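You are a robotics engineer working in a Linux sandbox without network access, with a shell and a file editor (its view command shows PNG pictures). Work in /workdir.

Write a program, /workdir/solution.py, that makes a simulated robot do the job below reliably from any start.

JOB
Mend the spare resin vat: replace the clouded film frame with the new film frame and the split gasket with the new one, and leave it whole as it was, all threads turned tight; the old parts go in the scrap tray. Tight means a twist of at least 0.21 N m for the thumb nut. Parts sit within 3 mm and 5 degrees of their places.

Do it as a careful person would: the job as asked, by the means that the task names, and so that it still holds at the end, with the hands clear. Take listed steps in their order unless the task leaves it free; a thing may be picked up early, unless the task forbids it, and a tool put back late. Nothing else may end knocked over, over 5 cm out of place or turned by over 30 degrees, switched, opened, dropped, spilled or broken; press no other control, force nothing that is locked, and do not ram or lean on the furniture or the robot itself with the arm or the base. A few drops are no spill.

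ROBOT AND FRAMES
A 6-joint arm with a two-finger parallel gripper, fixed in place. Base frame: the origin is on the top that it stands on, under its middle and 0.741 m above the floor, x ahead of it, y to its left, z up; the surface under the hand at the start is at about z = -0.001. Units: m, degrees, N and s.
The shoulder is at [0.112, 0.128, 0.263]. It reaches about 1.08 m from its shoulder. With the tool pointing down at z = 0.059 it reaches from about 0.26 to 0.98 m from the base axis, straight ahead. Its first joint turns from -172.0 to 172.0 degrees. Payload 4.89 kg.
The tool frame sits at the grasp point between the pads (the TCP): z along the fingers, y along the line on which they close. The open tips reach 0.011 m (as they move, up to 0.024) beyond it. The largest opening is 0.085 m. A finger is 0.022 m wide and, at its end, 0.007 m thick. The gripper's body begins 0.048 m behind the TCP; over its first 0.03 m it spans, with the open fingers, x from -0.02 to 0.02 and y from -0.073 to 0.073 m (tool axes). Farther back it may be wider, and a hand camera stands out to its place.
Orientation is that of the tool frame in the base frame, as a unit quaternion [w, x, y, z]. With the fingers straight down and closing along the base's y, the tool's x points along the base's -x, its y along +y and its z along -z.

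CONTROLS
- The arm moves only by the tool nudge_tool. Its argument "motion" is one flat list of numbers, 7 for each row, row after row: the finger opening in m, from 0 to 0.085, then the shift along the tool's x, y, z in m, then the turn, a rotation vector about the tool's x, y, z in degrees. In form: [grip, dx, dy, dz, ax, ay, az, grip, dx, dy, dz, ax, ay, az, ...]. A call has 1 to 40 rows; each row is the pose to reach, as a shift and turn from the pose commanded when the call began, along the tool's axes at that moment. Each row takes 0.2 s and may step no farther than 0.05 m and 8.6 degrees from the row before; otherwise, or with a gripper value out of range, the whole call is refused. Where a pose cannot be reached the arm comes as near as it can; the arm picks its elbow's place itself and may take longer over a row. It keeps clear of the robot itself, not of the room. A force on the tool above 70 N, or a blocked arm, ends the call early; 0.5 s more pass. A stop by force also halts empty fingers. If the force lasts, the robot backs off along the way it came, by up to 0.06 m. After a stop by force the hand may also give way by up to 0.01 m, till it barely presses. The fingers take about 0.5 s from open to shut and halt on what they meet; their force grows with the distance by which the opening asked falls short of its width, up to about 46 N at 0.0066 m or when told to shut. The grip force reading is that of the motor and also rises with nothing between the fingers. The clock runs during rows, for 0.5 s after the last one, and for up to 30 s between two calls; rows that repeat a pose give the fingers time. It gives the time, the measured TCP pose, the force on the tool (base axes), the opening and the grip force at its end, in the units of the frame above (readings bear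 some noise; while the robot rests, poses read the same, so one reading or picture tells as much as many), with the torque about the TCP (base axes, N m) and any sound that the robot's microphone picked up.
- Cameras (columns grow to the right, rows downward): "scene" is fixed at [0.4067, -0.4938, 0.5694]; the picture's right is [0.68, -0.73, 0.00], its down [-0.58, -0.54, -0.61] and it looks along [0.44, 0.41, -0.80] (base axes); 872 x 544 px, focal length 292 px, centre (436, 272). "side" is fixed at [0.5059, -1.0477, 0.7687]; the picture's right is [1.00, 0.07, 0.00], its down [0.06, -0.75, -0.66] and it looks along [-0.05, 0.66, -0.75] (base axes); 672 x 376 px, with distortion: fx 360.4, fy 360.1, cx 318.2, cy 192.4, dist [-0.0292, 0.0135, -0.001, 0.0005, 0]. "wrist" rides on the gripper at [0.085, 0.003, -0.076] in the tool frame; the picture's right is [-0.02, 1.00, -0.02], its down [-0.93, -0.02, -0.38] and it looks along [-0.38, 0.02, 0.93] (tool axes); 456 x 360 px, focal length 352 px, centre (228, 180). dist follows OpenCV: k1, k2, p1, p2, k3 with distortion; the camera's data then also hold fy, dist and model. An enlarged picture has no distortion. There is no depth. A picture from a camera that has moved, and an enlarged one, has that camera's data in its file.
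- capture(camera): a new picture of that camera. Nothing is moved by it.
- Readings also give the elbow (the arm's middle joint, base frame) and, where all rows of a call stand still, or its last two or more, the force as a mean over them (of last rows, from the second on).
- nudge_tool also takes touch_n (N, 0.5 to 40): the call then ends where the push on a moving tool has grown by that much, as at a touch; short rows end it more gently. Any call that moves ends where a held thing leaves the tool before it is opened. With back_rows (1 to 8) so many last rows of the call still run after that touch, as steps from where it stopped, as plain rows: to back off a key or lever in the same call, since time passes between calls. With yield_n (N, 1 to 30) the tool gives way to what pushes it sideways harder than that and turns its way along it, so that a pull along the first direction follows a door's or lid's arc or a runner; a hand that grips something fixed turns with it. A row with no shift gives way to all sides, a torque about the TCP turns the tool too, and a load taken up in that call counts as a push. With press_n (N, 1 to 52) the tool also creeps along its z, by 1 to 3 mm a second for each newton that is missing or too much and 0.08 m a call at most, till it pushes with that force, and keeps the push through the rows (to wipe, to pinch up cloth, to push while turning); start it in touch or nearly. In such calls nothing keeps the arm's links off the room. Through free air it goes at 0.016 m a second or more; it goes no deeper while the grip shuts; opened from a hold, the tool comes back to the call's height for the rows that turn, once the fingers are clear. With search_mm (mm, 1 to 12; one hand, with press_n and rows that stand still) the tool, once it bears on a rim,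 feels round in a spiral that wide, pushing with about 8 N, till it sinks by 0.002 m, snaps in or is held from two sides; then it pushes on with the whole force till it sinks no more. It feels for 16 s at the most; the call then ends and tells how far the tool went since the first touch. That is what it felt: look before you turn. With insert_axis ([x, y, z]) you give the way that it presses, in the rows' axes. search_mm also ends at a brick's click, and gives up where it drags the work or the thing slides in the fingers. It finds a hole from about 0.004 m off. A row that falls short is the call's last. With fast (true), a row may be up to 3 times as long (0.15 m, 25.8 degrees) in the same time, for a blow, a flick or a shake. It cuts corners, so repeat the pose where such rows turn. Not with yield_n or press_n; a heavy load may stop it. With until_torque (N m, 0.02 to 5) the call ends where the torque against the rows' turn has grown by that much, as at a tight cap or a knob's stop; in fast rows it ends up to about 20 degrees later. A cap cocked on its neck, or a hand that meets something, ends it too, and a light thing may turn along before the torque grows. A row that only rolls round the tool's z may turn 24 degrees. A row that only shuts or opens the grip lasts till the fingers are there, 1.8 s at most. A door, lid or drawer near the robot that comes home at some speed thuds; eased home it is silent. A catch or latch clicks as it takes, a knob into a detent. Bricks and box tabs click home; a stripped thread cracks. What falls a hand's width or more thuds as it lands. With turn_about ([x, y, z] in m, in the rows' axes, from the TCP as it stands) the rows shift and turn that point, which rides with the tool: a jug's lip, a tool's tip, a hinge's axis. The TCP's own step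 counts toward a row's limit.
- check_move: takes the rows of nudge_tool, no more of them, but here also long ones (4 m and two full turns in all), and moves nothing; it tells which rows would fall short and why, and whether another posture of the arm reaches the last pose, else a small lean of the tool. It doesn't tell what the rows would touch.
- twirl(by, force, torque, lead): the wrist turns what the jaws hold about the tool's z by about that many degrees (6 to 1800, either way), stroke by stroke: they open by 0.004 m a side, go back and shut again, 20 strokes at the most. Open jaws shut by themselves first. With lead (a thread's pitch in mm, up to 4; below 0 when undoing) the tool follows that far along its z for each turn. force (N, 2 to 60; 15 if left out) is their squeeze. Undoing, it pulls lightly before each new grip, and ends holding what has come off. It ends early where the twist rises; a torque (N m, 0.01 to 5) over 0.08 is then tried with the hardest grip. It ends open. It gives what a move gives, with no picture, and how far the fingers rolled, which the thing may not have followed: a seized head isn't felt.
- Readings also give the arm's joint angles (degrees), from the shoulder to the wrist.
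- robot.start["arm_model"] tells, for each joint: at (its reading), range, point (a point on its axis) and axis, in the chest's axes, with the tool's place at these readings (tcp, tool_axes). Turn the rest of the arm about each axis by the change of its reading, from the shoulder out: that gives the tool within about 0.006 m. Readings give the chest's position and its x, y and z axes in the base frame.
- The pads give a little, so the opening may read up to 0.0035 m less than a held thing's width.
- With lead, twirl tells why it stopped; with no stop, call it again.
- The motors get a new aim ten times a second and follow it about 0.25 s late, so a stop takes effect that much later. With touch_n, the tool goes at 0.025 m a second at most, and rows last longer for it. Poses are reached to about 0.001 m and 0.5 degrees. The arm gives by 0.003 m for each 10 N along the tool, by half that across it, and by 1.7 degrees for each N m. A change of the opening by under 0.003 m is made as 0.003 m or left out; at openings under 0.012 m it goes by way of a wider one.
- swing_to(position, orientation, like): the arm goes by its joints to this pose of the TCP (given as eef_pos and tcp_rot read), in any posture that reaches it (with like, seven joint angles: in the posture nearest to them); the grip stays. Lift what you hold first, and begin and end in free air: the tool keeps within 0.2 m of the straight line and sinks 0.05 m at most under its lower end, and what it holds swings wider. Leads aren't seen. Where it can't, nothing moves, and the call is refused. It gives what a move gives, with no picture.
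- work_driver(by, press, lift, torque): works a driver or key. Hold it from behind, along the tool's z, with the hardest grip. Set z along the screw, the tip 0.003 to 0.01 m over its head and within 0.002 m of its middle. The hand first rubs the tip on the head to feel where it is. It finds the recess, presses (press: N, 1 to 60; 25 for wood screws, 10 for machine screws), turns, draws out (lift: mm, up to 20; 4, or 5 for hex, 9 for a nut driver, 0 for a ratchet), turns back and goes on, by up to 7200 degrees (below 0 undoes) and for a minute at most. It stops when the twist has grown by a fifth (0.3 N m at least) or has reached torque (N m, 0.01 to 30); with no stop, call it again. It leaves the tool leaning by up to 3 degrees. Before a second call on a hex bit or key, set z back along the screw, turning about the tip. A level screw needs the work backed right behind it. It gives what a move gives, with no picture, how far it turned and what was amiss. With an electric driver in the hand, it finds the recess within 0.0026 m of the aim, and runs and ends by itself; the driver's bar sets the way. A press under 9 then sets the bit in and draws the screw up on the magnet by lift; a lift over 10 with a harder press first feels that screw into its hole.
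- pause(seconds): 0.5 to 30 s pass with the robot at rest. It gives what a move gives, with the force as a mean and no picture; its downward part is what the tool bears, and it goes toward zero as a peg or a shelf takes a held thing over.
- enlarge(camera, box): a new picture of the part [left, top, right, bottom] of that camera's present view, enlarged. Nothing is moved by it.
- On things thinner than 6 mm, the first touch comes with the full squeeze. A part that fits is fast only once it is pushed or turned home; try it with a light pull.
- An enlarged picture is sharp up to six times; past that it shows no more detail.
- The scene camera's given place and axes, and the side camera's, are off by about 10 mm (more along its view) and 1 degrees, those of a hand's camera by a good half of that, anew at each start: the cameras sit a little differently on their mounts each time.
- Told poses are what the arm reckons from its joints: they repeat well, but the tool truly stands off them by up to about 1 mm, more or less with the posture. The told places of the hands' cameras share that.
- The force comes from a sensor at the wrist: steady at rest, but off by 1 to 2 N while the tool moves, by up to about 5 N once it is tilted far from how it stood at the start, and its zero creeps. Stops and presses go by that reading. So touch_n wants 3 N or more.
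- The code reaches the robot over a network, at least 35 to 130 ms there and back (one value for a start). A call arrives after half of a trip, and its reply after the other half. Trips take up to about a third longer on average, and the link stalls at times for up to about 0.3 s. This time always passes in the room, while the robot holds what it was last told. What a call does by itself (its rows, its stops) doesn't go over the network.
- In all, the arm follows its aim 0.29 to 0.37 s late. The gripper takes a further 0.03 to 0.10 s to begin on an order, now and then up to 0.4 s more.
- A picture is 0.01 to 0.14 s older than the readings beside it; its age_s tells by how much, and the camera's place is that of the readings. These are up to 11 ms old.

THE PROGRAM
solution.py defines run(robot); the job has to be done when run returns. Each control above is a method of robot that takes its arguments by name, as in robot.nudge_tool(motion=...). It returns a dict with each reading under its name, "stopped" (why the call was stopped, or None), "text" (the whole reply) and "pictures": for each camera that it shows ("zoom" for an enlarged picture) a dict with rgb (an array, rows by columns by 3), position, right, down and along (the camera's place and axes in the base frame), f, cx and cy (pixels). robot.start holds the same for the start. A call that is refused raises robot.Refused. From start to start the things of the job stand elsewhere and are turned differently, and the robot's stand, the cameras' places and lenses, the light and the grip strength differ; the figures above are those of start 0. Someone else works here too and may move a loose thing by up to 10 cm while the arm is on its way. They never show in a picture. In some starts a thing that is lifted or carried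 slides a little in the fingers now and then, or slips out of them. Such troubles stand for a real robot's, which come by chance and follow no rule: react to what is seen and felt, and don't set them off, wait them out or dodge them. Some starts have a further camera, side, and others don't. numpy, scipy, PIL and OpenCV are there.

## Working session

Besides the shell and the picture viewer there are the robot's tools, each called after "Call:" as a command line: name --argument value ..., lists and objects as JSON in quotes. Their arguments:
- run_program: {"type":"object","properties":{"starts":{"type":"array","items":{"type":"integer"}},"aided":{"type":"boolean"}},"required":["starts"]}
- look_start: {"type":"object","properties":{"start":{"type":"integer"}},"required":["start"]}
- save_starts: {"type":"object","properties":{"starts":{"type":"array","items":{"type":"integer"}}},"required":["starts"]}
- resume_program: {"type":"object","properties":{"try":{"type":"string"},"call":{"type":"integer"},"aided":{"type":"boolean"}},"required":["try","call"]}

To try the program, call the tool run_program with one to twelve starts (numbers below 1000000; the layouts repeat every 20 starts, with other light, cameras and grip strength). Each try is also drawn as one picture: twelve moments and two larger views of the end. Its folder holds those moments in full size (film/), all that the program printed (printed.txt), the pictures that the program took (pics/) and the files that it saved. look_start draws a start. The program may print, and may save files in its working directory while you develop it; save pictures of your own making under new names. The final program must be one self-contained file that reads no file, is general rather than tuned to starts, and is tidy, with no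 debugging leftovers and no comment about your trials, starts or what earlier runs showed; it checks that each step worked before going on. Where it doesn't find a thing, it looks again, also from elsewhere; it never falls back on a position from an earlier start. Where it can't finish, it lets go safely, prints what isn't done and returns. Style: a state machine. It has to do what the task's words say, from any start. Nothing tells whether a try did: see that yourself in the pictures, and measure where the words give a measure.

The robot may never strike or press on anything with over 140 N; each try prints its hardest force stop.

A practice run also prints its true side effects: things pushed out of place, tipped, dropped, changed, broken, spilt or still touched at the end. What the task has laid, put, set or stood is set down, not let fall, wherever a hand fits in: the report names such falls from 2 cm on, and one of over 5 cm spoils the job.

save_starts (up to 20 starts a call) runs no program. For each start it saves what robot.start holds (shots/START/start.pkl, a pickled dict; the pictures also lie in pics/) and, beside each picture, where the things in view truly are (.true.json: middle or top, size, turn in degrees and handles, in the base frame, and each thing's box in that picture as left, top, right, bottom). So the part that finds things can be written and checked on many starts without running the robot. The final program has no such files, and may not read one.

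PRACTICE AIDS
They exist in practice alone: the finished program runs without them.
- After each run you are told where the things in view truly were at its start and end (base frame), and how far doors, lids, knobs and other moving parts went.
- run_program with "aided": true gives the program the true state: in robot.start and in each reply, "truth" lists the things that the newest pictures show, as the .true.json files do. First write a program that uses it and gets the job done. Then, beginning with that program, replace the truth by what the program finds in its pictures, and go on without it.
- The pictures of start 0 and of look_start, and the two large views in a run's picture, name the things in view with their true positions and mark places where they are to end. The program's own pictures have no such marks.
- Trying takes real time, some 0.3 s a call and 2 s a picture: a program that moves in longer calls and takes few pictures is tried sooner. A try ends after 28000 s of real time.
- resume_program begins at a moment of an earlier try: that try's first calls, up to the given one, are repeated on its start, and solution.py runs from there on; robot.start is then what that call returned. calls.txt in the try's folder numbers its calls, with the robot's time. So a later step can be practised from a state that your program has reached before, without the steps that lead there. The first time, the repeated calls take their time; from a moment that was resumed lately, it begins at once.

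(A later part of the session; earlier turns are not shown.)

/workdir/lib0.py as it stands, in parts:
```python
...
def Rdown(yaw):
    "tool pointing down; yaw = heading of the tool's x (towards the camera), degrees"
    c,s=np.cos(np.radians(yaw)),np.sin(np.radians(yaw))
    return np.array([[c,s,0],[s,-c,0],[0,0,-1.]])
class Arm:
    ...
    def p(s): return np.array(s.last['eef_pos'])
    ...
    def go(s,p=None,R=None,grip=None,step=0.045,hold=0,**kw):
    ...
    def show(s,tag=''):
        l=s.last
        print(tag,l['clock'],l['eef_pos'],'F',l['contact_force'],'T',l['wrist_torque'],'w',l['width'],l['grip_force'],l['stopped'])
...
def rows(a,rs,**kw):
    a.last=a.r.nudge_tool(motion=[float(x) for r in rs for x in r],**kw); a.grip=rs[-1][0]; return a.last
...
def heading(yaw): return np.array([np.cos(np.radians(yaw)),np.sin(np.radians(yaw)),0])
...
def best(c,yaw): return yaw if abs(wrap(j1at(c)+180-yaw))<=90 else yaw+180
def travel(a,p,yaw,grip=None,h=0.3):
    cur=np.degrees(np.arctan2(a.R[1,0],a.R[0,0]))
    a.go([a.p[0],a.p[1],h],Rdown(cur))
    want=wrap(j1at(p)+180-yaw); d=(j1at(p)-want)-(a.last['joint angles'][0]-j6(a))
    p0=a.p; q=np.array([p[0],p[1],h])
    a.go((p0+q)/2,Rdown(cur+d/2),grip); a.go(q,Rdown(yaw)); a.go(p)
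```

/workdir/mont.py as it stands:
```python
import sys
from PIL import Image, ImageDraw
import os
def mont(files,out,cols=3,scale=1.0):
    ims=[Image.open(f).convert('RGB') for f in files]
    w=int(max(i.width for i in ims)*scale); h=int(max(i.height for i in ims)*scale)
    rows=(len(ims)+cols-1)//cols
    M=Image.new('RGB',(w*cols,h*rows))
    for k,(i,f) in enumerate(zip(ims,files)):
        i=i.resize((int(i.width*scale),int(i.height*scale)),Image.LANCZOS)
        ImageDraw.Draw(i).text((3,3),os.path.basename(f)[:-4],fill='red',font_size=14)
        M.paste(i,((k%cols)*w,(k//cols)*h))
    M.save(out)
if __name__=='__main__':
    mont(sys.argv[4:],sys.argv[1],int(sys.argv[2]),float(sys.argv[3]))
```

Call:
run_program --starts '[0,1,3,4,7,12]' --aided true

```text
start 0: the program ran to its end; ended at 53 s after 46 calls; force stops 0; side effects: none; picture: runs/010_start0/film.png
truly, at the start (base frame, m): vat carrier middle [0.406, -0.241, 0.029], turned 2.0 degrees; new film frame middle [0.244, -0.274, 0.011], turned -25.0 degrees; new gasket middle [0.307, -0.137, 0.016], turned -25.0 degrees; vat body middle [0.406, -0.241, 0.031], turned 2.0 degrees; dust cover middle [0.406, -0.242, 0.054], turned 2.0 degrees; thumb nut middle [0.32, -0.244, 0.056], turned 2.0 degrees; thumb nut middle [0.492, -0.238, 0.056], turned -170.0 degrees; clouded film frame middle [0.406, -0.24, 0.02], turned 2.0 degrees; split gasket middle [0.406, -0.24, 0.023], turned 2.0 degrees; scrap tray top [0.705, -0.563, 0.002], turned -48.0 degrees; leaflet middle [0.589, -0.1, 0.123], turned -43.0 degrees
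truly, at the end (base frame, m): vat carrier middle [0.352, -0.259, 0.029], turned 0.0 degrees; new film frame middle [0.189, -0.286, 0.011], turned -26.0 degrees; new gasket middle [0.257, -0.152, 0.016], turned -26.0 degrees; vat body middle [0.352, -0.259, 0.031], turned 0.0 degrees; dust cover middle [0.351, -0.259, 0.054], turned 0.0 degrees; thumb nut middle [0.266, -0.259, 0.056], turned 0.0 degrees; thumb nut middle [0.438, -0.259, 0.056], turned -172.0 degrees; clouded film frame middle [0.352, -0.258, 0.02], turned 0.0 degrees; split gasket middle [0.352, -0.258, 0.023], turned 0.0 degrees; scrap tray top [0.705, -0.563, 0.002], turned -48.0 degrees
at tab 12.6 [0.2498, -0.1704, 0.119] F [-0.1, -0.4, 1.1] T [0.03, -0.01, 0.02] w 0.0179 0.1 None
gripped 13.7 [0.2498, -0.1704, 0.119] F [-0.2, -0.3, 1.1] T [0.02, -0.03, 0.02] w 0.0 34.3 None
0 [-0.2, -0.2, 0.9] [0.01, -0.02, 0.03] 0.0 None
1 [-0.1, -0.3, 1.1] [0.02, -0.02, 0.02] 0.0 None
   TRUTH [('vat carrier', [0.406, -0.241, 0.029], 2.0, 1), ('new gasket', [0.307, -0.137, 0.016], -25.0, 4)]
2 [-0.1, -0.2, 1.0] [0.01, -0.01, 0.02] 0.0 None
3 [0.0, -0.3, 0.9] [0.02, 0.0, 0.02] 0.0 None
   TRUTH [('vat carrier', [0.406, -0.241, 0.029], 2.0, 1), ('new gasket', [0.307, -0.137, 0.016], -25.0, 4)]
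4 [-0.2, -0.3, 1.3] [0.03, -0.03, 0.03] 0.0 None
5 [0.1, -0.2, 1.2] [0.02, 0.02, 0.04] 0.0 None
   TRUTH [('vat carrier', [0.406, -0.241, 0.029], 2.0, 1), ('new gasket', [0.307, -0.137, 0.016], -25.0, 4)]
at tab 39.0 [0.2211, -0.3225, 0.0321] F [-0.3, -0.7, 0.0] T [0.1, -0.05, 0.02] w 0.0179 0.1 None
gripped 40.1 [0.2208, -0.3226, 0.0322] F [1.6, 1.0, 0.3] T [0.18, -0.09, 0.11] w 0.0047 42.7 None
0 [11.7, 4.4, 1.7] [0.33, -0.1, -0.22] 0.0047 None
1 [9.7, 3.7, -0.1] [0.19, -0.17, -0.26] 0.0047 None
   TRUTH [('vat carrier', [0.39, -0.248, 0.029], 1.0, 1), ('new film frame', [0.228, -0.278, 0.011], -26.0, 1)]
2 [8.3, 1.8, 0.2] [0.19, -0.19, -0.39] 0.0047 None
3 [8.8, 2.8, 1.3] [0.11, -0.1, -0.37] 0.0047 None
   TRUTH [('vat carrier', [0.371, -0.254, 0.029], 0.0, 1), ('new film frame', [0.209, -0.283, 0.011], -26.0, 1)]
4 [10.3, 2.6, 2.1] [0.18, -0.19, -0.44] 0.0047 None
5 [10.6, 2.0, 1.8] [0.18, -0.02, -0.5] 0.0047 None
   TRUTH [('vat carrier', [0.352, -0.258, 0.029], 0.0, 1), ('new film frame', [0.19, -0.286, 0.011], -26.0, 1)]

start 1: the program ran to its end; ended at 62 s after 46 calls; force stops 0; side effects: none; picture: runs/010_start1/film.png
truly, at the start (base frame, m): vat carrier middle [0.358, -0.32, 0.028], turned -46.0 degrees; new film frame middle [0.225, -0.281, 0.008], turned -34.0 degrees; new gasket middle [0.309, -0.157, 0.01], turned -34.0 degrees; vat body middle [0.358, -0.32, 0.031], turned -46.0 degrees; dust cover middle [0.358, -0.32, 0.054], turned -46.0 degrees; thumb nut middle [0.297, -0.258, 0.056], turned -46.0 degrees; thumb nut middle [0.42, -0.383, 0.056], turned -30.0 degrees; clouded film frame middle [0.358, -0.32, 0.019], turned -46.0 degrees; split gasket middle [0.358, -0.32, 0.022], turned -46.0 degrees; scrap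 tray top [0.697, -0.574, 0.002], turned -38.0 degrees; leaflet middle [0.66, -0.119, 0.136], turned -41.0 degrees
truly, at the end (base frame, m): vat carrier middle [0.345, -0.267, 0.028], turned -45.0 degrees; new film frame middle [0.211, -0.232, 0.008], turned -31.0 degrees; new gasket middle [0.293, -0.104, 0.01], turned -33.0 degrees; vat body middle [0.345, -0.267, 0.031], turned -45.0 degrees; dust cover middle [0.345, -0.267, 0.054], turned -45.0 degrees; thumb nut middle [0.283, -0.205, 0.056], turned -45.0 degrees; thumb nut middle [0.407, -0.329, 0.056], turned -29.0 degrees; clouded film frame middle [0.345, -0.267, 0.019], turned -45.0 degrees; split gasket middle [0.345, -0.267, 0.022], turned -45.0 degrees; scrap tray top [0.697, -0.574, 0.002], turned -38.0 degrees
at tab 16.2 [0.3714, -0.1329, 0.0309] F [0.3, 0.4, 0.7] T [-0.06, 0.06, 0.0] w 0.0184 0.1 None
gripped 17.3 [0.3716, -0.1324, 0.031] F [1.2, 2.2, 0.8] T [0.01, 0.01, 0.15] w 0.0048 35.8 None
0 [1.6, -7.3, -0.2] [-0.18, -0.02, 0.3] 0.0048 None
1 [1.7, -7.9, 0.0] [-0.16, -0.17, 0.24] 0.0048 None
   TRUTH [('vat carrier', [0.355, -0.306, 0.028], -45.0, 0), ('new gasket', [0.304, -0.143, 0.011], -33.0, 1)]
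2 [2.7, -7.8, 0.2] [-0.22, -0.19, 0.31] 0.0048 None
3 [3.3, -7.0, 0.1] [-0.25, -0.13, 0.29] 0.0048 None
   TRUTH [('vat carrier', [0.35, -0.287, 0.028], -45.0, 0), ('new gasket', [0.299, -0.124, 0.011], -33.0, 1)]
4 [1.4, -5.8, 0.2] [-0.31, -0.46, 0.27] 0.0048 None
5 [2.8, -7.2, -0.3] [-0.2, -0.08, 0.3] 0.0048 None
   TRUTH [('vat carrier', [0.345, -0.267, 0.028], -45.0, 0), ('new gasket', [0.293, -0.104, 0.011], -33.0, 1)]
at tab 47.0 [0.1944, -0.3268, 0.0291] F [-0.2, 0.3, 0.2] T [-0.04, -0.02, 0.01] w 0.0176 0.0 None
gripped 48.2 [0.1945, -0.3267, 0.029] F [-0.2, 0.2, 0.4] T [-0.02, -0.02, 0.01] w 0.0 31.8 None
0 [-0.1, 0.1, 0.1] [0.0, -0.01, 0.0] 0.0 None
1 [-0.2, 0.0, 0.2] [-0.01, -0.03, 0.0] 0.0 None
   TRUTH [('vat carrier', [0.345, -0.267, 0.028], -45.0, 0), ('new film frame', [0.211, -0.232, 0.008], -31.0, 0)]
2 [0.2, 0.2, 0.1] [-0.03, 0.04, 0.01] 0.0 None
3 [0.1, 0.4, 0.1] [-0.07, 0.02, -0.01] 0.0 None
   TRUTH [('vat carrier', [0.345, -0.267, 0.028], -45.0, 0), ('new film frame', [0.211, -0.232, 0.008], -31.0, 0)]
4 [0.0, 0.4, 0.0] [-0.04, 0.01, -0.01] 0.0 None
5 [0.2, 0.3, 0.1] [-0.06, 0.03, -0.01] 0.0 None
   TRUTH [('vat carrier', [0.345, -0.267, 0.028], -45.0, 0), ('new film frame', [0.211, -0.232, 0.008], -31.0, 0)]

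start 3: the program ran to its end; ended at 31 s after 23 calls; force stops 0; side effects: none; picture: runs/010_start3/film.png
truly, at the start (base frame, m): vat carrier middle [0.518, 0.028, 0.03], turned 10.0 degrees; new film frame middle [0.372, 0.051, 0.009], turned 3.0 degrees; new gasket middle [0.363, 0.201, 0.009], turned 3.0 degrees; vat body middle [0.518, 0.028, 0.032], turned 10.0 degrees; dust cover middle [0.518, 0.028, 0.056], turned 10.0 degrees; thumb nut middle [0.428, 0.013, 0.06], turned 167.0 degrees; thumb nut middle [0.608, 0.044, 0.059], turned -29.0 degrees; clouded film frame middle [0.518, 0.028, 0.02], turned 10.0 degrees; split gasket middle [0.518, 0.028, 0.023], turned 10.0 degrees; scrap tray top [0.879, 0.179, 0.002], turned 4.0 degrees; leaflet middle [0.431, 0.396, 0.138], turned -2.0 degrees
truly, at the end (base frame, m): vat carrier middle [0.477, 0.037, 0.03], turned 12.0 degrees; new film frame middle [0.324, 0.058, 0.009], turned 4.0 degrees; new gasket middle [0.363, 0.201, 0.009], turned 3.0 degrees; vat body middle [0.477, 0.038, 0.032], turned 12.0 degrees; dust cover middle [0.476, 0.038, 0.056], turned 12.0 degrees; thumb nut middle [0.388, 0.019, 0.06], turned 169.0 degrees; thumb nut middle [0.566, 0.056, 0.059], turned -27.0 degrees; clouded film frame middle [0.477, 0.038, 0.02], turned 12.0 degrees; split gasket middle [0.477, 0.038, 0.023], turned 12.0 degrees; scrap tray top [0.879, 0.179, 0.002], turned 4.0 degrees; leaflet middle [0.431, 0.396, 0.138], turned -2.0 degrees
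at tab 15.1 [0.3691, 0.108, 0.0303] F [0.3, -0.3, 0.3] T [0.05, 0.05, 0.01] w 0.0184 0.0 None
gripped 16.3 [0.3691, 0.1082, 0.0302] F [0.5, -0.1, -0.4] T [-0.03, -0.06, 0.08] w 0.0048 34.6 None
0 [7.5, -1.0, -0.6] [0.11, -0.4, 0.31] 0.0051 None
1 [6.3, -2.0, 0.0] [0.03, -0.19, 0.29] 0.0051 None
   TRUTH [('vat carrier', [0.506, 0.031, 0.03], 11.0, 0), ('new film frame', [0.355, 0.053, 0.009], 4.0, 0)]
2 [7.3, -2.0, 0.5] [0.02, -0.17, 0.3] 0.0051 None
3 [7.1, -1.6, 0.6] [-0.08, 0.19, 0.3] 0.0051 None
   TRUTH [('vat carrier', [0.487, 0.035, 0.03], 11.0, 0), ('new film frame', [0.335, 0.056, 0.009], 4.0, 0)]
4 [7.3, -2.0, 0.0] [-0.04, -0.15, 0.26] 0.0051 None
5 [6.5, -1.6, 0.4] [0.0, -0.19, 0.27] 0.0051 None
   TRUTH [('vat carrier', [0.477, 0.037, 0.03], 12.0, 0), ('new film frame', [0.324, 0.058, 0.009], 4.0, 0)]

start 4: the program ran to its end; ended at 24 s after 23 calls; force stops 0; side effects: none; picture: runs/010_start4/film.png
truly, at the start (base frame, m): vat carrier middle [0.189, -0.613, 0.02], turned -34.0 degrees; new film frame middle [0.065, -0.463, 0.002], turned -66.0 degrees; new gasket middle [0.202, -0.402, 0.001], turned -66.0 degrees; vat body middle [0.189, -0.613, 0.023], turned -34.0 degrees; dust cover middle [0.19, -0.613, 0.046], turned -34.0 degrees; thumb nut middle [0.116, -0.564, 0.048], turned -132.0 degrees; thumb nut middle [0.263, -0.663, 0.049], turned 47.0 degrees; clouded film frame middle [0.189, -0.613, 0.011], turned -34.0 degrees; split gasket middle [0.189, -0.613, 0.014], turned -34.0 degrees; scrap tray top [0.2, -0.878, -0.006], turned -92.0 degrees; leaflet middle [0.543, -0.676, 0.122], turned -92.0 degrees
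truly, at the end (base frame, m): vat carrier middle [0.189, -0.613, 0.02], turned -34.0 degrees; new film frame middle [0.065, -0.463, 0.002], turned -66.0 degrees; new gasket middle [0.202, -0.402, 0.001], turned -66.0 degrees; vat body middle [0.189, -0.613, 0.023], turned -34.0 degrees; dust cover middle [0.19, -0.613, 0.046], turned -34.0 degrees; thumb nut middle [0.116, -0.564, 0.048], turned -132.0 degrees; thumb nut middle [0.263, -0.663, 0.049], turned 47.0 degrees; clouded film frame middle [0.189, -0.613, 0.011], turned -34.0 degrees; split gasket middle [0.189, -0.613, 0.014], turned -34.0 degrees; scrap tray top [0.2, -0.878, -0.006], turned -92.0 degrees
at tab 12.1 [0.0143, -0.4858, 0.1195] F [0.7, 0.9, 0.1] T [-0.14, 0.08, 0.02] w 0.0184 0.1 None
gripped 13.2 [0.0143, -0.4858, 0.1195] F [0.8, 0.9, -0.1] T [-0.15, 0.1, 0.02] w 0.0 32.8 None
0 [0.9, 1.1, -1.0] [-0.14, 0.11, 0.01] 0.0 None
1 [0.6, 0.2, -0.3] [-0.03, 0.08, 0.01] 0.0 None
   TRUTH [('vat carrier', [0.189, -0.613, 0.02], -34.0, 0), ('new film frame', [0.065, -0.463, 0.002], -66.0, 1)]
2 [0.7, 1.8, -0.3] [-0.24, 0.1, 0.0] 0.0 None
3 [0.6, 0.1, -0.5] [-0.01, 0.08, 0.01] 0.0 None
   TRUTH [('vat carrier', [0.189, -0.613, 0.02], -34.0, 0), ('new film frame', [0.065, -0.463, 0.002], -66.0, 1)]
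4 [0.7, 0.1, -0.4] [0.0, 0.1, 0.02] 0.0 None
5 [0.7, 0.2, -0.3] [-0.01, 0.08, 0.01] 0.0 None
   TRUTH [('vat carrier', [0.189, -0.613, 0.02], -34.0, 0), ('new film frame', [0.065, -0.463, 0.002], -66.0, 1)]

start 7: the program ran to its end; ended at 32 s after 23 calls; force stops 0; side effects: none; picture: runs/010_start7/film.png
truly, at the start (base frame, m): vat carrier middle [0.344, -0.841, 0.034], turned 43.0 degrees; new film frame middle [0.293, -0.821, 0.009], turned 89.0 degrees; new gasket middle [0.113, -0.826, 0.008], turned 90.0 degrees; vat body middle [0.344, -0.84, 0.038], turned 43.0 degrees; dust cover middle [0.343, -0.84, 0.061], turned 43.0 degrees; thumb nut middle [0.279, -0.9, 0.061], turned -114.0 degrees; thumb nut middle [0.405, -0.781, 0.065], turned 47.0 degrees; clouded film frame middle [0.346, -0.841, 0.028], turned 43.0 degrees; split gasket middle [0.345, -0.841, 0.03], turned 43.0 degrees; scrap tray top [0.237, -0.434, 0.002], turned -104.0 degrees; scrap tray middle [0.237, -0.434, 0.014], turned -104.0 degrees
truly, at the end (base frame, m): vat carrier middle [0.291, -0.821, 0.034], turned 43.0 degrees; new film frame middle [0.24, -0.801, 0.009], turned 89.0 degrees; new gasket middle [0.113, -0.826, 0.008], turned 90.0 degrees; vat body middle [0.291, -0.82, 0.039], turned 43.0 degrees; dust cover middle [0.29, -0.82, 0.061], turned 43.0 degrees; thumb nut middle [0.225, -0.879, 0.061], turned -114.0 degrees; thumb nut middle [0.352, -0.761, 0.065], turned 47.0 degrees; clouded film frame middle [0.293, -0.821, 0.028], turned 43.0 degrees; split gasket middle [0.292, -0.821, 0.03], turned 43.0 degrees; scrap tray top [0.237, -0.434, 0.002], turned -104.0 degrees; leaflet middle [-0.104, -0.616, 0.141], turned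 86.0 degrees; scrap tray middle [0.237, -0.434, 0.014], turned -104.0 degrees
at tab 17.8 [0.2386, -0.8195, 0.0301] F [-0.2, 0.3, 0.5] T [-0.05, -0.04, 0.03] w 0.018 0.0 None
gripped 18.9 [0.238, -0.8196, 0.0306] F [-2.5, 1.0, 0.4] T [0.05, 0.05, 0.05] w 0.0047 46.5 None
0 [6.1, -1.9, 0.2] [-0.06, 0.06, -0.02] 0.0047 None
1 [4.5, -1.2, 0.1] [0.04, -0.18, -0.09] 0.0047 None
   TRUTH [('vat carrier', [0.329, -0.835, 0.034], 43.0, 4), ('new film frame', [0.278, -0.815, 0.009], 89.0, 1)]
2 [6.9, -1.4, 0.2] [-0.02, 0.07, -0.04] 0.0047 None
3 [6.0, -1.0, 0.5] [0.08, 0.08, -0.06] 0.0047 None
   TRUTH [('vat carrier', [0.31, -0.828, 0.034], 43.0, 4), ('new film frame', [0.259, -0.808, 0.009], 89.0, 1)]
4 [5.2, -2.4, 0.2] [-0.05, 0.01, -0.07] 0.0047 None
5 [6.6, -1.3, 0.5] [-0.09, 0.07, 0.03] 0.0047 None
   TRUTH [('vat carrier', [0.291, -0.821, 0.034], 43.0, 4), ('new film frame', [0.24, -0.801, 0.009], 89.0, 1)]

start 12: the program ran to its end; ended at 27 s after 23 calls; force stops 1, the hardest at 70 N; side effects: none; picture: runs/010_start12/film.png
truly, at the start (base frame, m): vat carrier middle [0.183, 0.399, 0.035], turned 60.0 degrees; new film frame middle [0.129, 0.284, 0.015], turned 64.0 degrees; new gasket middle [-0.006, 0.352, 0.011], turned 60.0 degrees; vat body middle [0.182, 0.4, 0.038], turned 60.0 degrees; dust cover middle [0.18, 0.402, 0.061], turned 60.0 degrees; thumb nut middle [0.136, 0.322, 0.065], turned 24.0 degrees; thumb nut middle [0.226, 0.478, 0.064], turned -63.0 degrees; clouded film frame middle [0.183, 0.399, 0.026], turned 60.0 degrees; split gasket middle [0.183, 0.399, 0.029], turned 60.0 degrees; scrap tray top [0.449, 0.762, 0.004], turned 37.0 degrees; leaflet middle [0.083, 0.824, 0.128], turned 59.0 degrees
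truly, at the end (base frame, m): vat carrier middle [0.17, 0.414, 0.035], turned 62.0 degrees; new film frame middle [0.121, 0.297, 0.014], turned 65.0 degrees; new gasket middle [-0.006, 0.352, 0.011], turned 60.0 degrees; vat body middle [0.168, 0.414, 0.038], turned 62.0 degrees; dust cover middle [0.166, 0.415, 0.061], turned 62.0 degrees; thumb nut middle [0.125, 0.336, 0.065], turned 26.0 degrees; thumb nut middle [0.21, 0.495, 0.064], turned -61.0 degrees; clouded film frame middle [0.169, 0.414, 0.026], turned 62.0 degrees; split gasket middle [0.169, 0.414, 0.029], turned 62.0 degrees; scrap tray top [0.449, 0.762, 0.004], turned 37.0 degrees
at tab 15.8 [0.1803, 0.2591, 0.0494] F [-0.6, -0.9, 6.9] T [0.01, 0.09, 0.04] w 0.018 0.8 stopped in row 14: the force on the tool changed by as much as was asked; the commanded pose now lies on the row's line, as far along as the tool got
gripped 16.5 [0.18, 0.2584, 0.0504] F [0.0, 0.1, 0.4] T [-0.01, -0.01, -0.01] w 0.018 0.0 stopped in row 1: the force on the tool passed its limit at 70 N (the readings are from after the stop); the commanded pose is now the measured one
0 [-0.1, 0.4, 0.0] [-0.06, -0.01, -0.01] 0.0 None
1 [-0.3, 0.4, -0.3] [-0.07, -0.04, -0.01] 0.0 None
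   TRUTH [('vat carrier', [0.17, 0.414, 0.035], 62.0, 5), ('new film frame', [0.121, 0.297, 0.014], 65.0, 2)]
2 [-0.1, 0.7, 0.0] [-0.1, -0.02, -0.01] 0.0 None
3 [-0.2, 0.4, 0.0] [-0.06, -0.03, -0.01] 0.0 None
   TRUTH [('vat carrier', [0.17, 0.414, 0.035], 62.0, 5), ('new film frame', [0.121, 0.297, 0.014], 65.0, 2)]
4 [-0.3, 0.0, -0.1] [-0.01, -0.04, -0.01] 0.0 None
5 [-0.3, 0.1, 0.0] [-0.02, -0.04, -0.02] 0.0 None
   TRUTH [('vat carrier', [0.17, 0.414, 0.035], 62.0, 5), ('new film frame', [0.121, 0.297, 0.014], 65.0, 2)]
```

```bash
cd /workdir
python3 mont.py tmp/a.png 4 1.0 $(for s in 0 1 3 4 7 12; do ls runs/010_start$s/pics/*zoom.png; done); ls runs/010_start4/film;  python3 mont.py tmp/b.png 2 1 $(ls runs/010_start4/film/* | sed -n 8p) $(ls runs/010_start12/film/* | sed -n '4p;7p;8p')
```

```text
00_0s.png
01_5s.png
02_5s.png
03_10s.png
04_16s.png
05_16s.png
06_16s.png
07_16s.png
08_20s.png
09_22s.png
10_22s.png
11_24s.png
```

View /workdir/tmp/a.png

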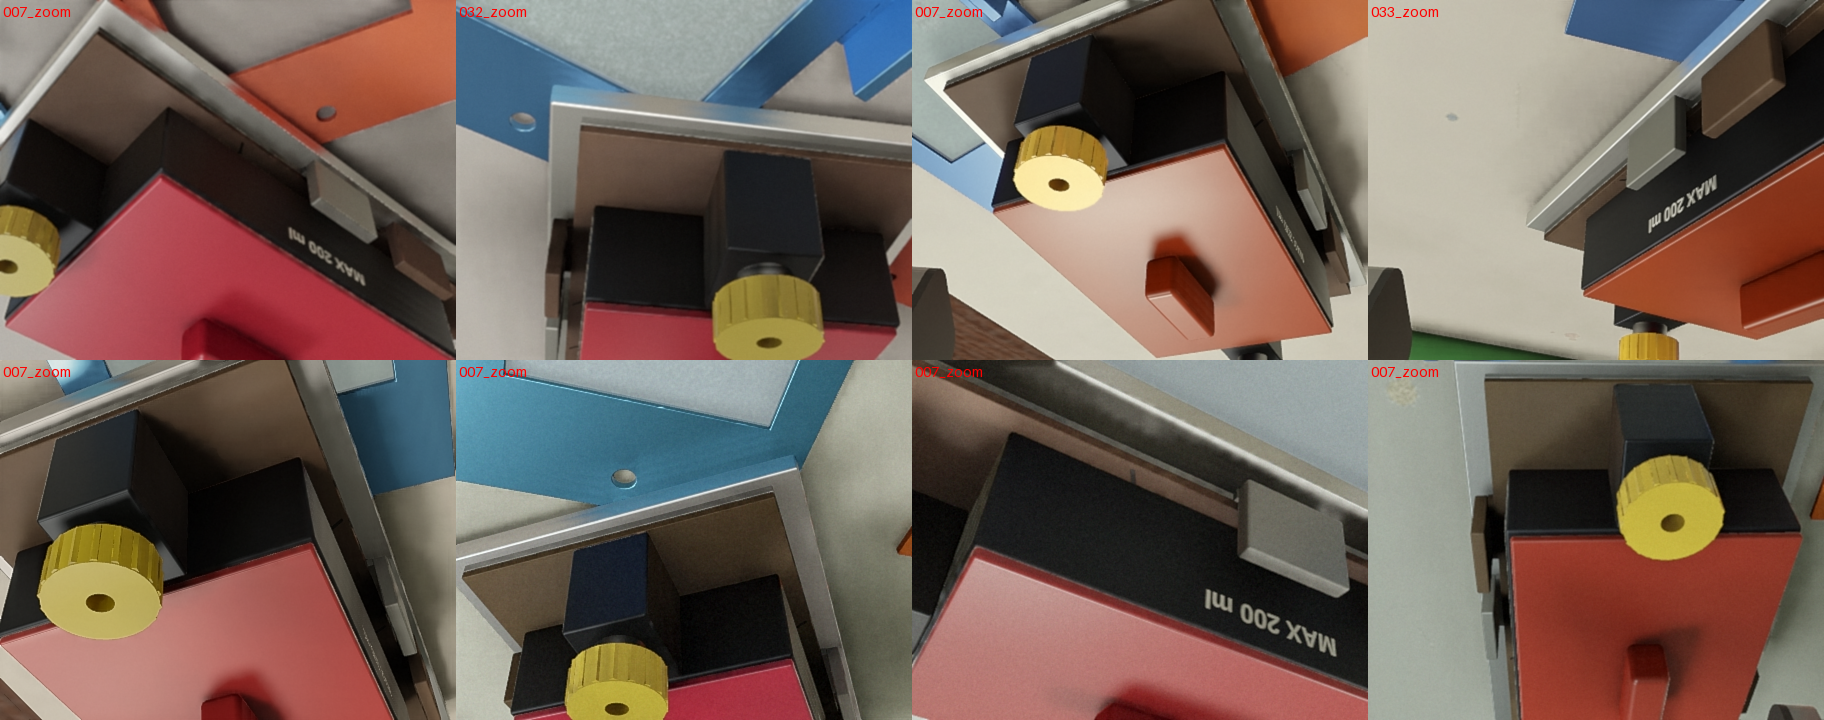

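View /workdir/tmp/b.png

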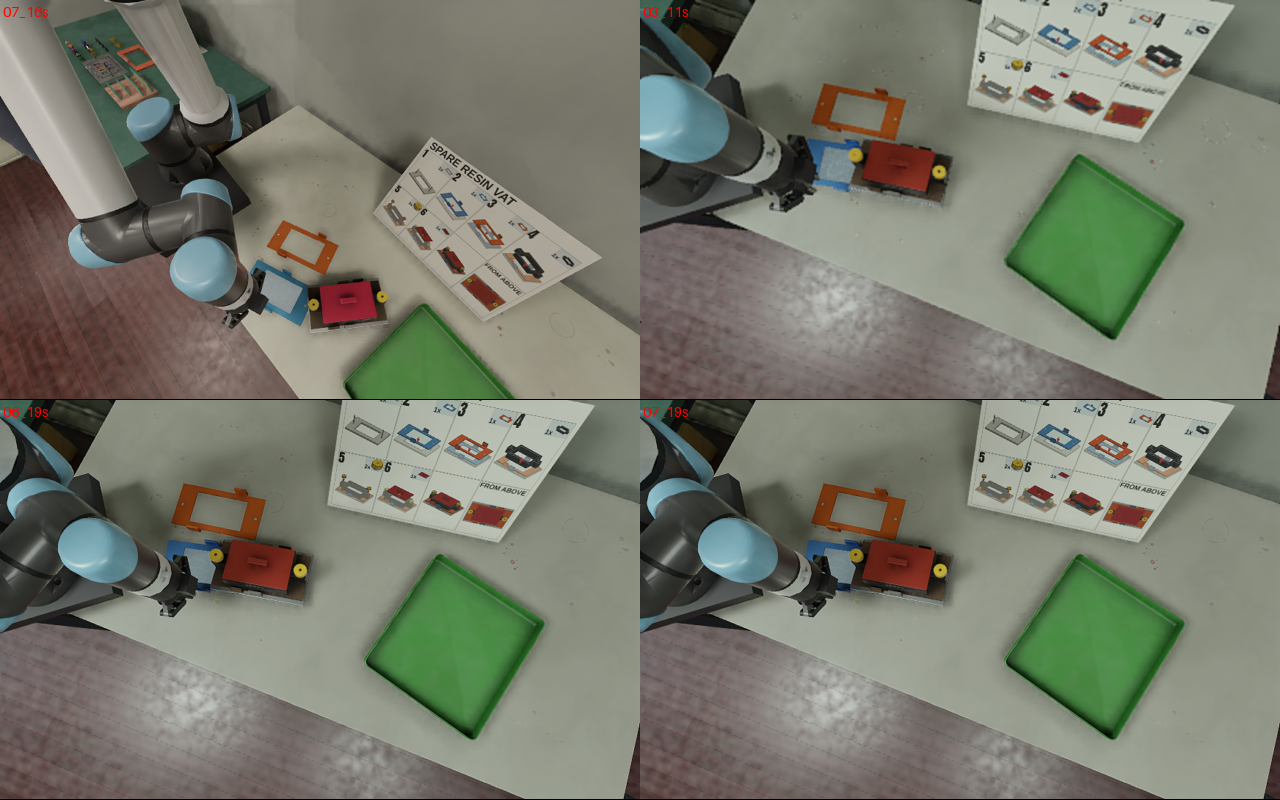

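```bash
cd /workdir; tail -7 runs/009_start0/calls.txt | tr '\n' ';'; cat lib0.py > solution.py; cat >> solution.py <<'EOF'
def chk(a,p,R):
    d=a.R.T@(np.array(p)-a.p); rv=np.degrees(Rot.from_matrix(a.R.T@R).as_rotvec())
    t=time.time()
    r=a.r.check_move(motion=[float(x) for x in (0.018,*d,*rv)]); print(round(time.time()-t,2),{k:v for k,v in r.items() if k not in('truth','pictures')})
def run(robot):
    a=Arm(robot); a.grip=0
    chk(a,[0.25,-0.17,0.03],Rdown(155))
    chk(a,[0.25,-0.17,0.03],Rdown(-25))
    chk(a,[0.0143,-0.4858,0.03],Rdown(114))
    chk(a,[0.5,-0.4858,0.03],Rdown(114))
    chk(a,[0.99,-0.4858,0.03],Rdown(114))
    R=a.R
    a.go([0.45,-0.33,0.38],step=0.015)
    a.go([0.58,-0.33,0.40],step=0.015)
    for ang in (30,30,30):
        d=Rot.from_euler('x',-ang,degrees=True).as_matrix()
        rv=np.degrees(Rot.from_matrix(a.R.T@d@a.R).as_rotvec())
        rows(a,[[0,0,0,0,*(rv*i/10)] for i in range(1,11)]); a.show()
    robot.capture(camera='scene')
    robot.enlarge(camera='side',box=[250,0,430,100])
EOF
```

```text
28 40.6 s nudge_tool;29 40.6 s capture;30 44.2 s pause;31 44.2 s enlarge;32 49.2 s nudge_tool;33 50.8 s nudge_tool;34 51.9 s nudge_tool;
```

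Call:
resume_program --try "009_start0" --call 30 --aided true

```text
start 0: the program ran to its end; ended at 60 s after 12 calls; force stops 0; side effects: spare vat tub is still touched; picture: runs/011_start0/film.png
truly, at the start (base frame, m): vat carrier middle [0.406, -0.241, 0.029], turned 2.0 degrees; new film frame middle [0.244, -0.274, 0.011], turned -25.0 degrees; new gasket middle [0.307, -0.137, 0.016], turned -25.0 degrees; vat body middle [0.406, -0.241, 0.031], turned 2.0 degrees; dust cover middle [0.406, -0.242, 0.054], turned 2.0 degrees; thumb nut middle [0.32, -0.244, 0.056], turned 2.0 degrees; thumb nut middle [0.492, -0.238, 0.056], turned -170.0 degrees; clouded film frame middle [0.406, -0.24, 0.02], turned 2.0 degrees; split gasket middle [0.406, -0.24, 0.023], turned 2.0 degrees; scrap tray top [0.705, -0.563, 0.002], turned -48.0 degrees; leaflet middle [0.589, -0.1, 0.123], turned -43.0 degrees
truly, at the end (base frame, m): vat carrier middle [0.578, -0.357, 0.359], turned 0.0 degrees; new film frame middle [0.417, -0.374, 0.391], turned -2.0 degrees; new gasket middle [0.48, -0.372, 0.255], turned -3.0 degrees; vat body middle [0.578, -0.355, 0.359], turned 0.0 degrees; dust cover middle [0.705, -0.564, 0.015], turned 2.0 degrees; thumb nut middle [0.492, -0.33, 0.362], turned 0.0 degrees; thumb nut middle [0.664, -0.33, 0.357], turned -180.0 degrees; clouded film frame middle [0.578, -0.366, 0.359], turned 0.0 degrees; split gasket middle [0.578, -0.363, 0.359], turned 0.0 degrees; scrap tray top [0.705, -0.563, 0.002], turned -48.0 degrees; leaflet middle [0.589, -0.1, 0.123], turned -43.0 degrees
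0.16 {'stopped': None, 'text': "would fall short: row 1 (row 1: the arm would meet the robot's body; short by 0.029 m and 4.0 degrees; no clear posture reaches the last pose from here; it does with the tool turned by [-14.0, 6.0, 0.0] degrees about the base axes)", 'would fall short': "row 1 (row 1: the arm would meet the robot's body; short by 0.029 m and 4.0 degrees; no clear posture reaches the last pose from here; it does with the tool turned by [-14.0, 6.0, 0.0] degrees about the base axes)"}
0.24 {'stopped': None, 'text': 'would fall short: row 1 (row 1: joint 6 at its end (1 is at the shoulder); short by 0.062 m and 45.0 degrees; no clear posture reaches the last pose from here; it does with the tool turned by [14.0, -6.0, 0.0] degrees about the base axes)', 'would fall short': 'row 1 (row 1: joint 6 at its end (1 is at the shoulder); short by 0.062 m and 45.0 degrees; no clear posture reaches the last pose from here; it does with the tool turned by [14.0, -6.0, 0.0] degrees about the base axes)'}
0.22 {'stopped': None, 'text': "would fall short: row 1 (row 1: the arm would meet the robot's body; short by 0.026 m and 4.0 degrees; no clear posture reaches the last pose from here; it does with the tool turned by [-6.0, 14.0, 0.0] degrees about the base axes)", 'would fall short': "row 1 (row 1: the arm would meet the robot's body; short by 0.026 m and 4.0 degrees; no clear posture reaches the last pose from here; it does with the tool turned by [-6.0, 14.0, 0.0] degrees about the base axes)"}
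0.18 {'stopped': None, 'text': 'every row is in reach', 'every row is in reach': ''}
0.23 {'stopped': None, 'text': 'would fall short: row 1 (row 1: joint 3 at its end (1 is at the shoulder); short by 0.125 m and 13.0 degrees; no clear posture reaches the last pose from here)', 'would fall short': 'row 1 (row 1: joint 3 at its end (1 is at the shoulder); short by 0.125 m and 13.0 degrees; no clear posture reaches the last pose from here)'}
 54.2 [0.5803, -0.3311, 0.4002] F [-1.0, 0.8, -14.7] T [-0.3, -0.34, 0.01] w 0.0083 45.7 None
 57.2 [0.5801, -0.3303, 0.3994] F [-0.7, 1.0, -14.1] T [0.25, -0.33, -0.03] w 0.0083 45.6 None
 60.3 [0.58, -0.3308, 0.3991] F [-2.0, 1.4, -13.1] T [0.87, -0.31, 0.15] w 0.0083 46.0 None
```

```bash
cd /workdir; D=$(ls -d runs/* | tail -1); python3 -c "
from PIL import Image
import glob
a=Image.open(sorted(glob.glob('$D/pics/*scene.png'))[-1]); b=Image.open(sorted(glob.glob('$D/pics/*zoom.png'))[-1])
M=Image.new('RGB',(872+672,544)); M.paste(a,(0,0)); M.paste(b,(872,0)); M.save('tmp/a.png')"
```

```text
(no output)
```

View /workdir/tmp/a.png

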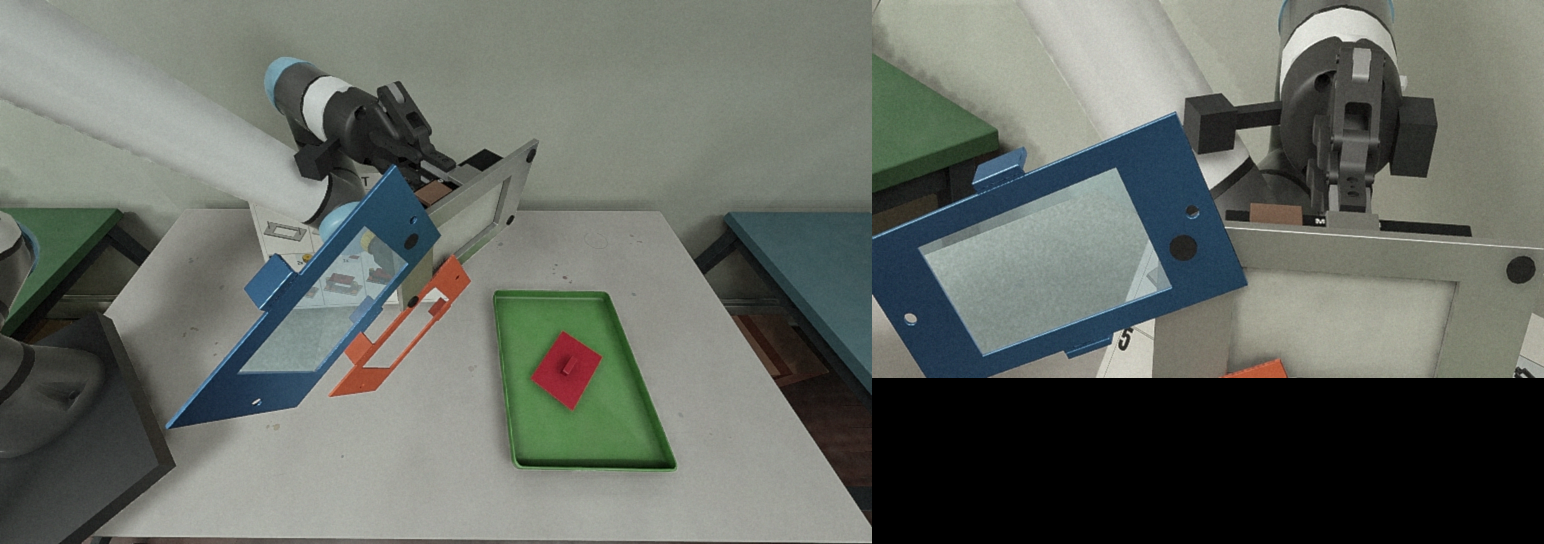

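```bash
cd /workdir
cat lib0.py > solution.py; cat >> solution.py <<'EOF'
def run(robot):
    a=Arm(robot)
    T={t['name']:t for t in robot.start['truth']}
    b=T['vat carrier']; s=b['size'][0]/0.211; c=np.array(b['centre']); z0=T['new gasket']['foot_top_z'][0]
    mode='A' if round(a.p[0],4) in (0.5565,0.4909,0.2653,0.1462,0.3064) else 'B'
    name='new gasket' if T['new gasket']['tilt']==1 else 'new film frame'
    t=T[name]; f=np.array(t['centre']); u=heading(t['yaw']); v=heading(t['yaw']+90)
    off=0.039 if name=='new gasket' else 0
    tabs=[f+k*s*(u*off+v*0.056) for k in (1,-1)]
    g=max(tabs,key=lambda g:np.linalg.norm(g-c))
    if g[0]<0.03: g=min(tabs,key=lambda g:np.linalg.norm(g-c))
    feet=[c+s*(i*0.095*heading(b['yaw'])+j*0.049*heading(b['yaw']+90)) for i in(1,-1) for j in(1,-1)]
    print(mode,[np.round([(x-f)@u/s,(x-f)@v/s],3).tolist() for x in feet if abs((x-f)@u)<0.12 and abs((x-f)@v)<0.07])
    foot=min(feet,key=lambda x:max(abs((x-f)@u)-0.1,abs((x-f)@v)-0.053)).copy(); foot[2]=z0+0.003
    yaw=best(g,t['yaw'])
    travel(a,g+Z*0.08,yaw,0.018)
    a.go(g+Z*0.021,step=0.004,touch_n=4)
    a.go(grip=0); print(a.last['width'])
    def st(tag):
        r=robot.capture(camera='side'); r2=robot.capture(camera='wrist'); D={t['name']:t for t in r['truth']+r2['truth']}
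        print(tag,a.last['contact_force'],a.last['wrist_torque'],*[(D[n]['centre'],D[n]['yaw'],D[n]['tilt']) for n in('vat carrier',name) if n in D])
    d=(f-foot)*[1,1,0]; d/=np.linalg.norm(d)
    if mode=='A':
        for k in range(3):
            ax=a.R.T@np.cross(d,Z)
            rows(a,[[0,0,0,0,*(ax*i)] for i in range(1,9)],turn_about=list(a.R.T@(foot-a.p))); st(k)
        e=a.R.T@d; rows(a,[[0,*(e*0.002*i),0,0,0] for i in range(1,16)]); st('pull')
    else:
        for k,sg in enumerate((1,-2,2)):
            e=a.R.T@d
            rows(a,[[0,*(e*0.0005*i),0,0,sg*2*i] for i in range(1,11)],turn_about=list(a.R.T@(foot-a.p))); st(k)
EOF
```

```text
(no output)
```

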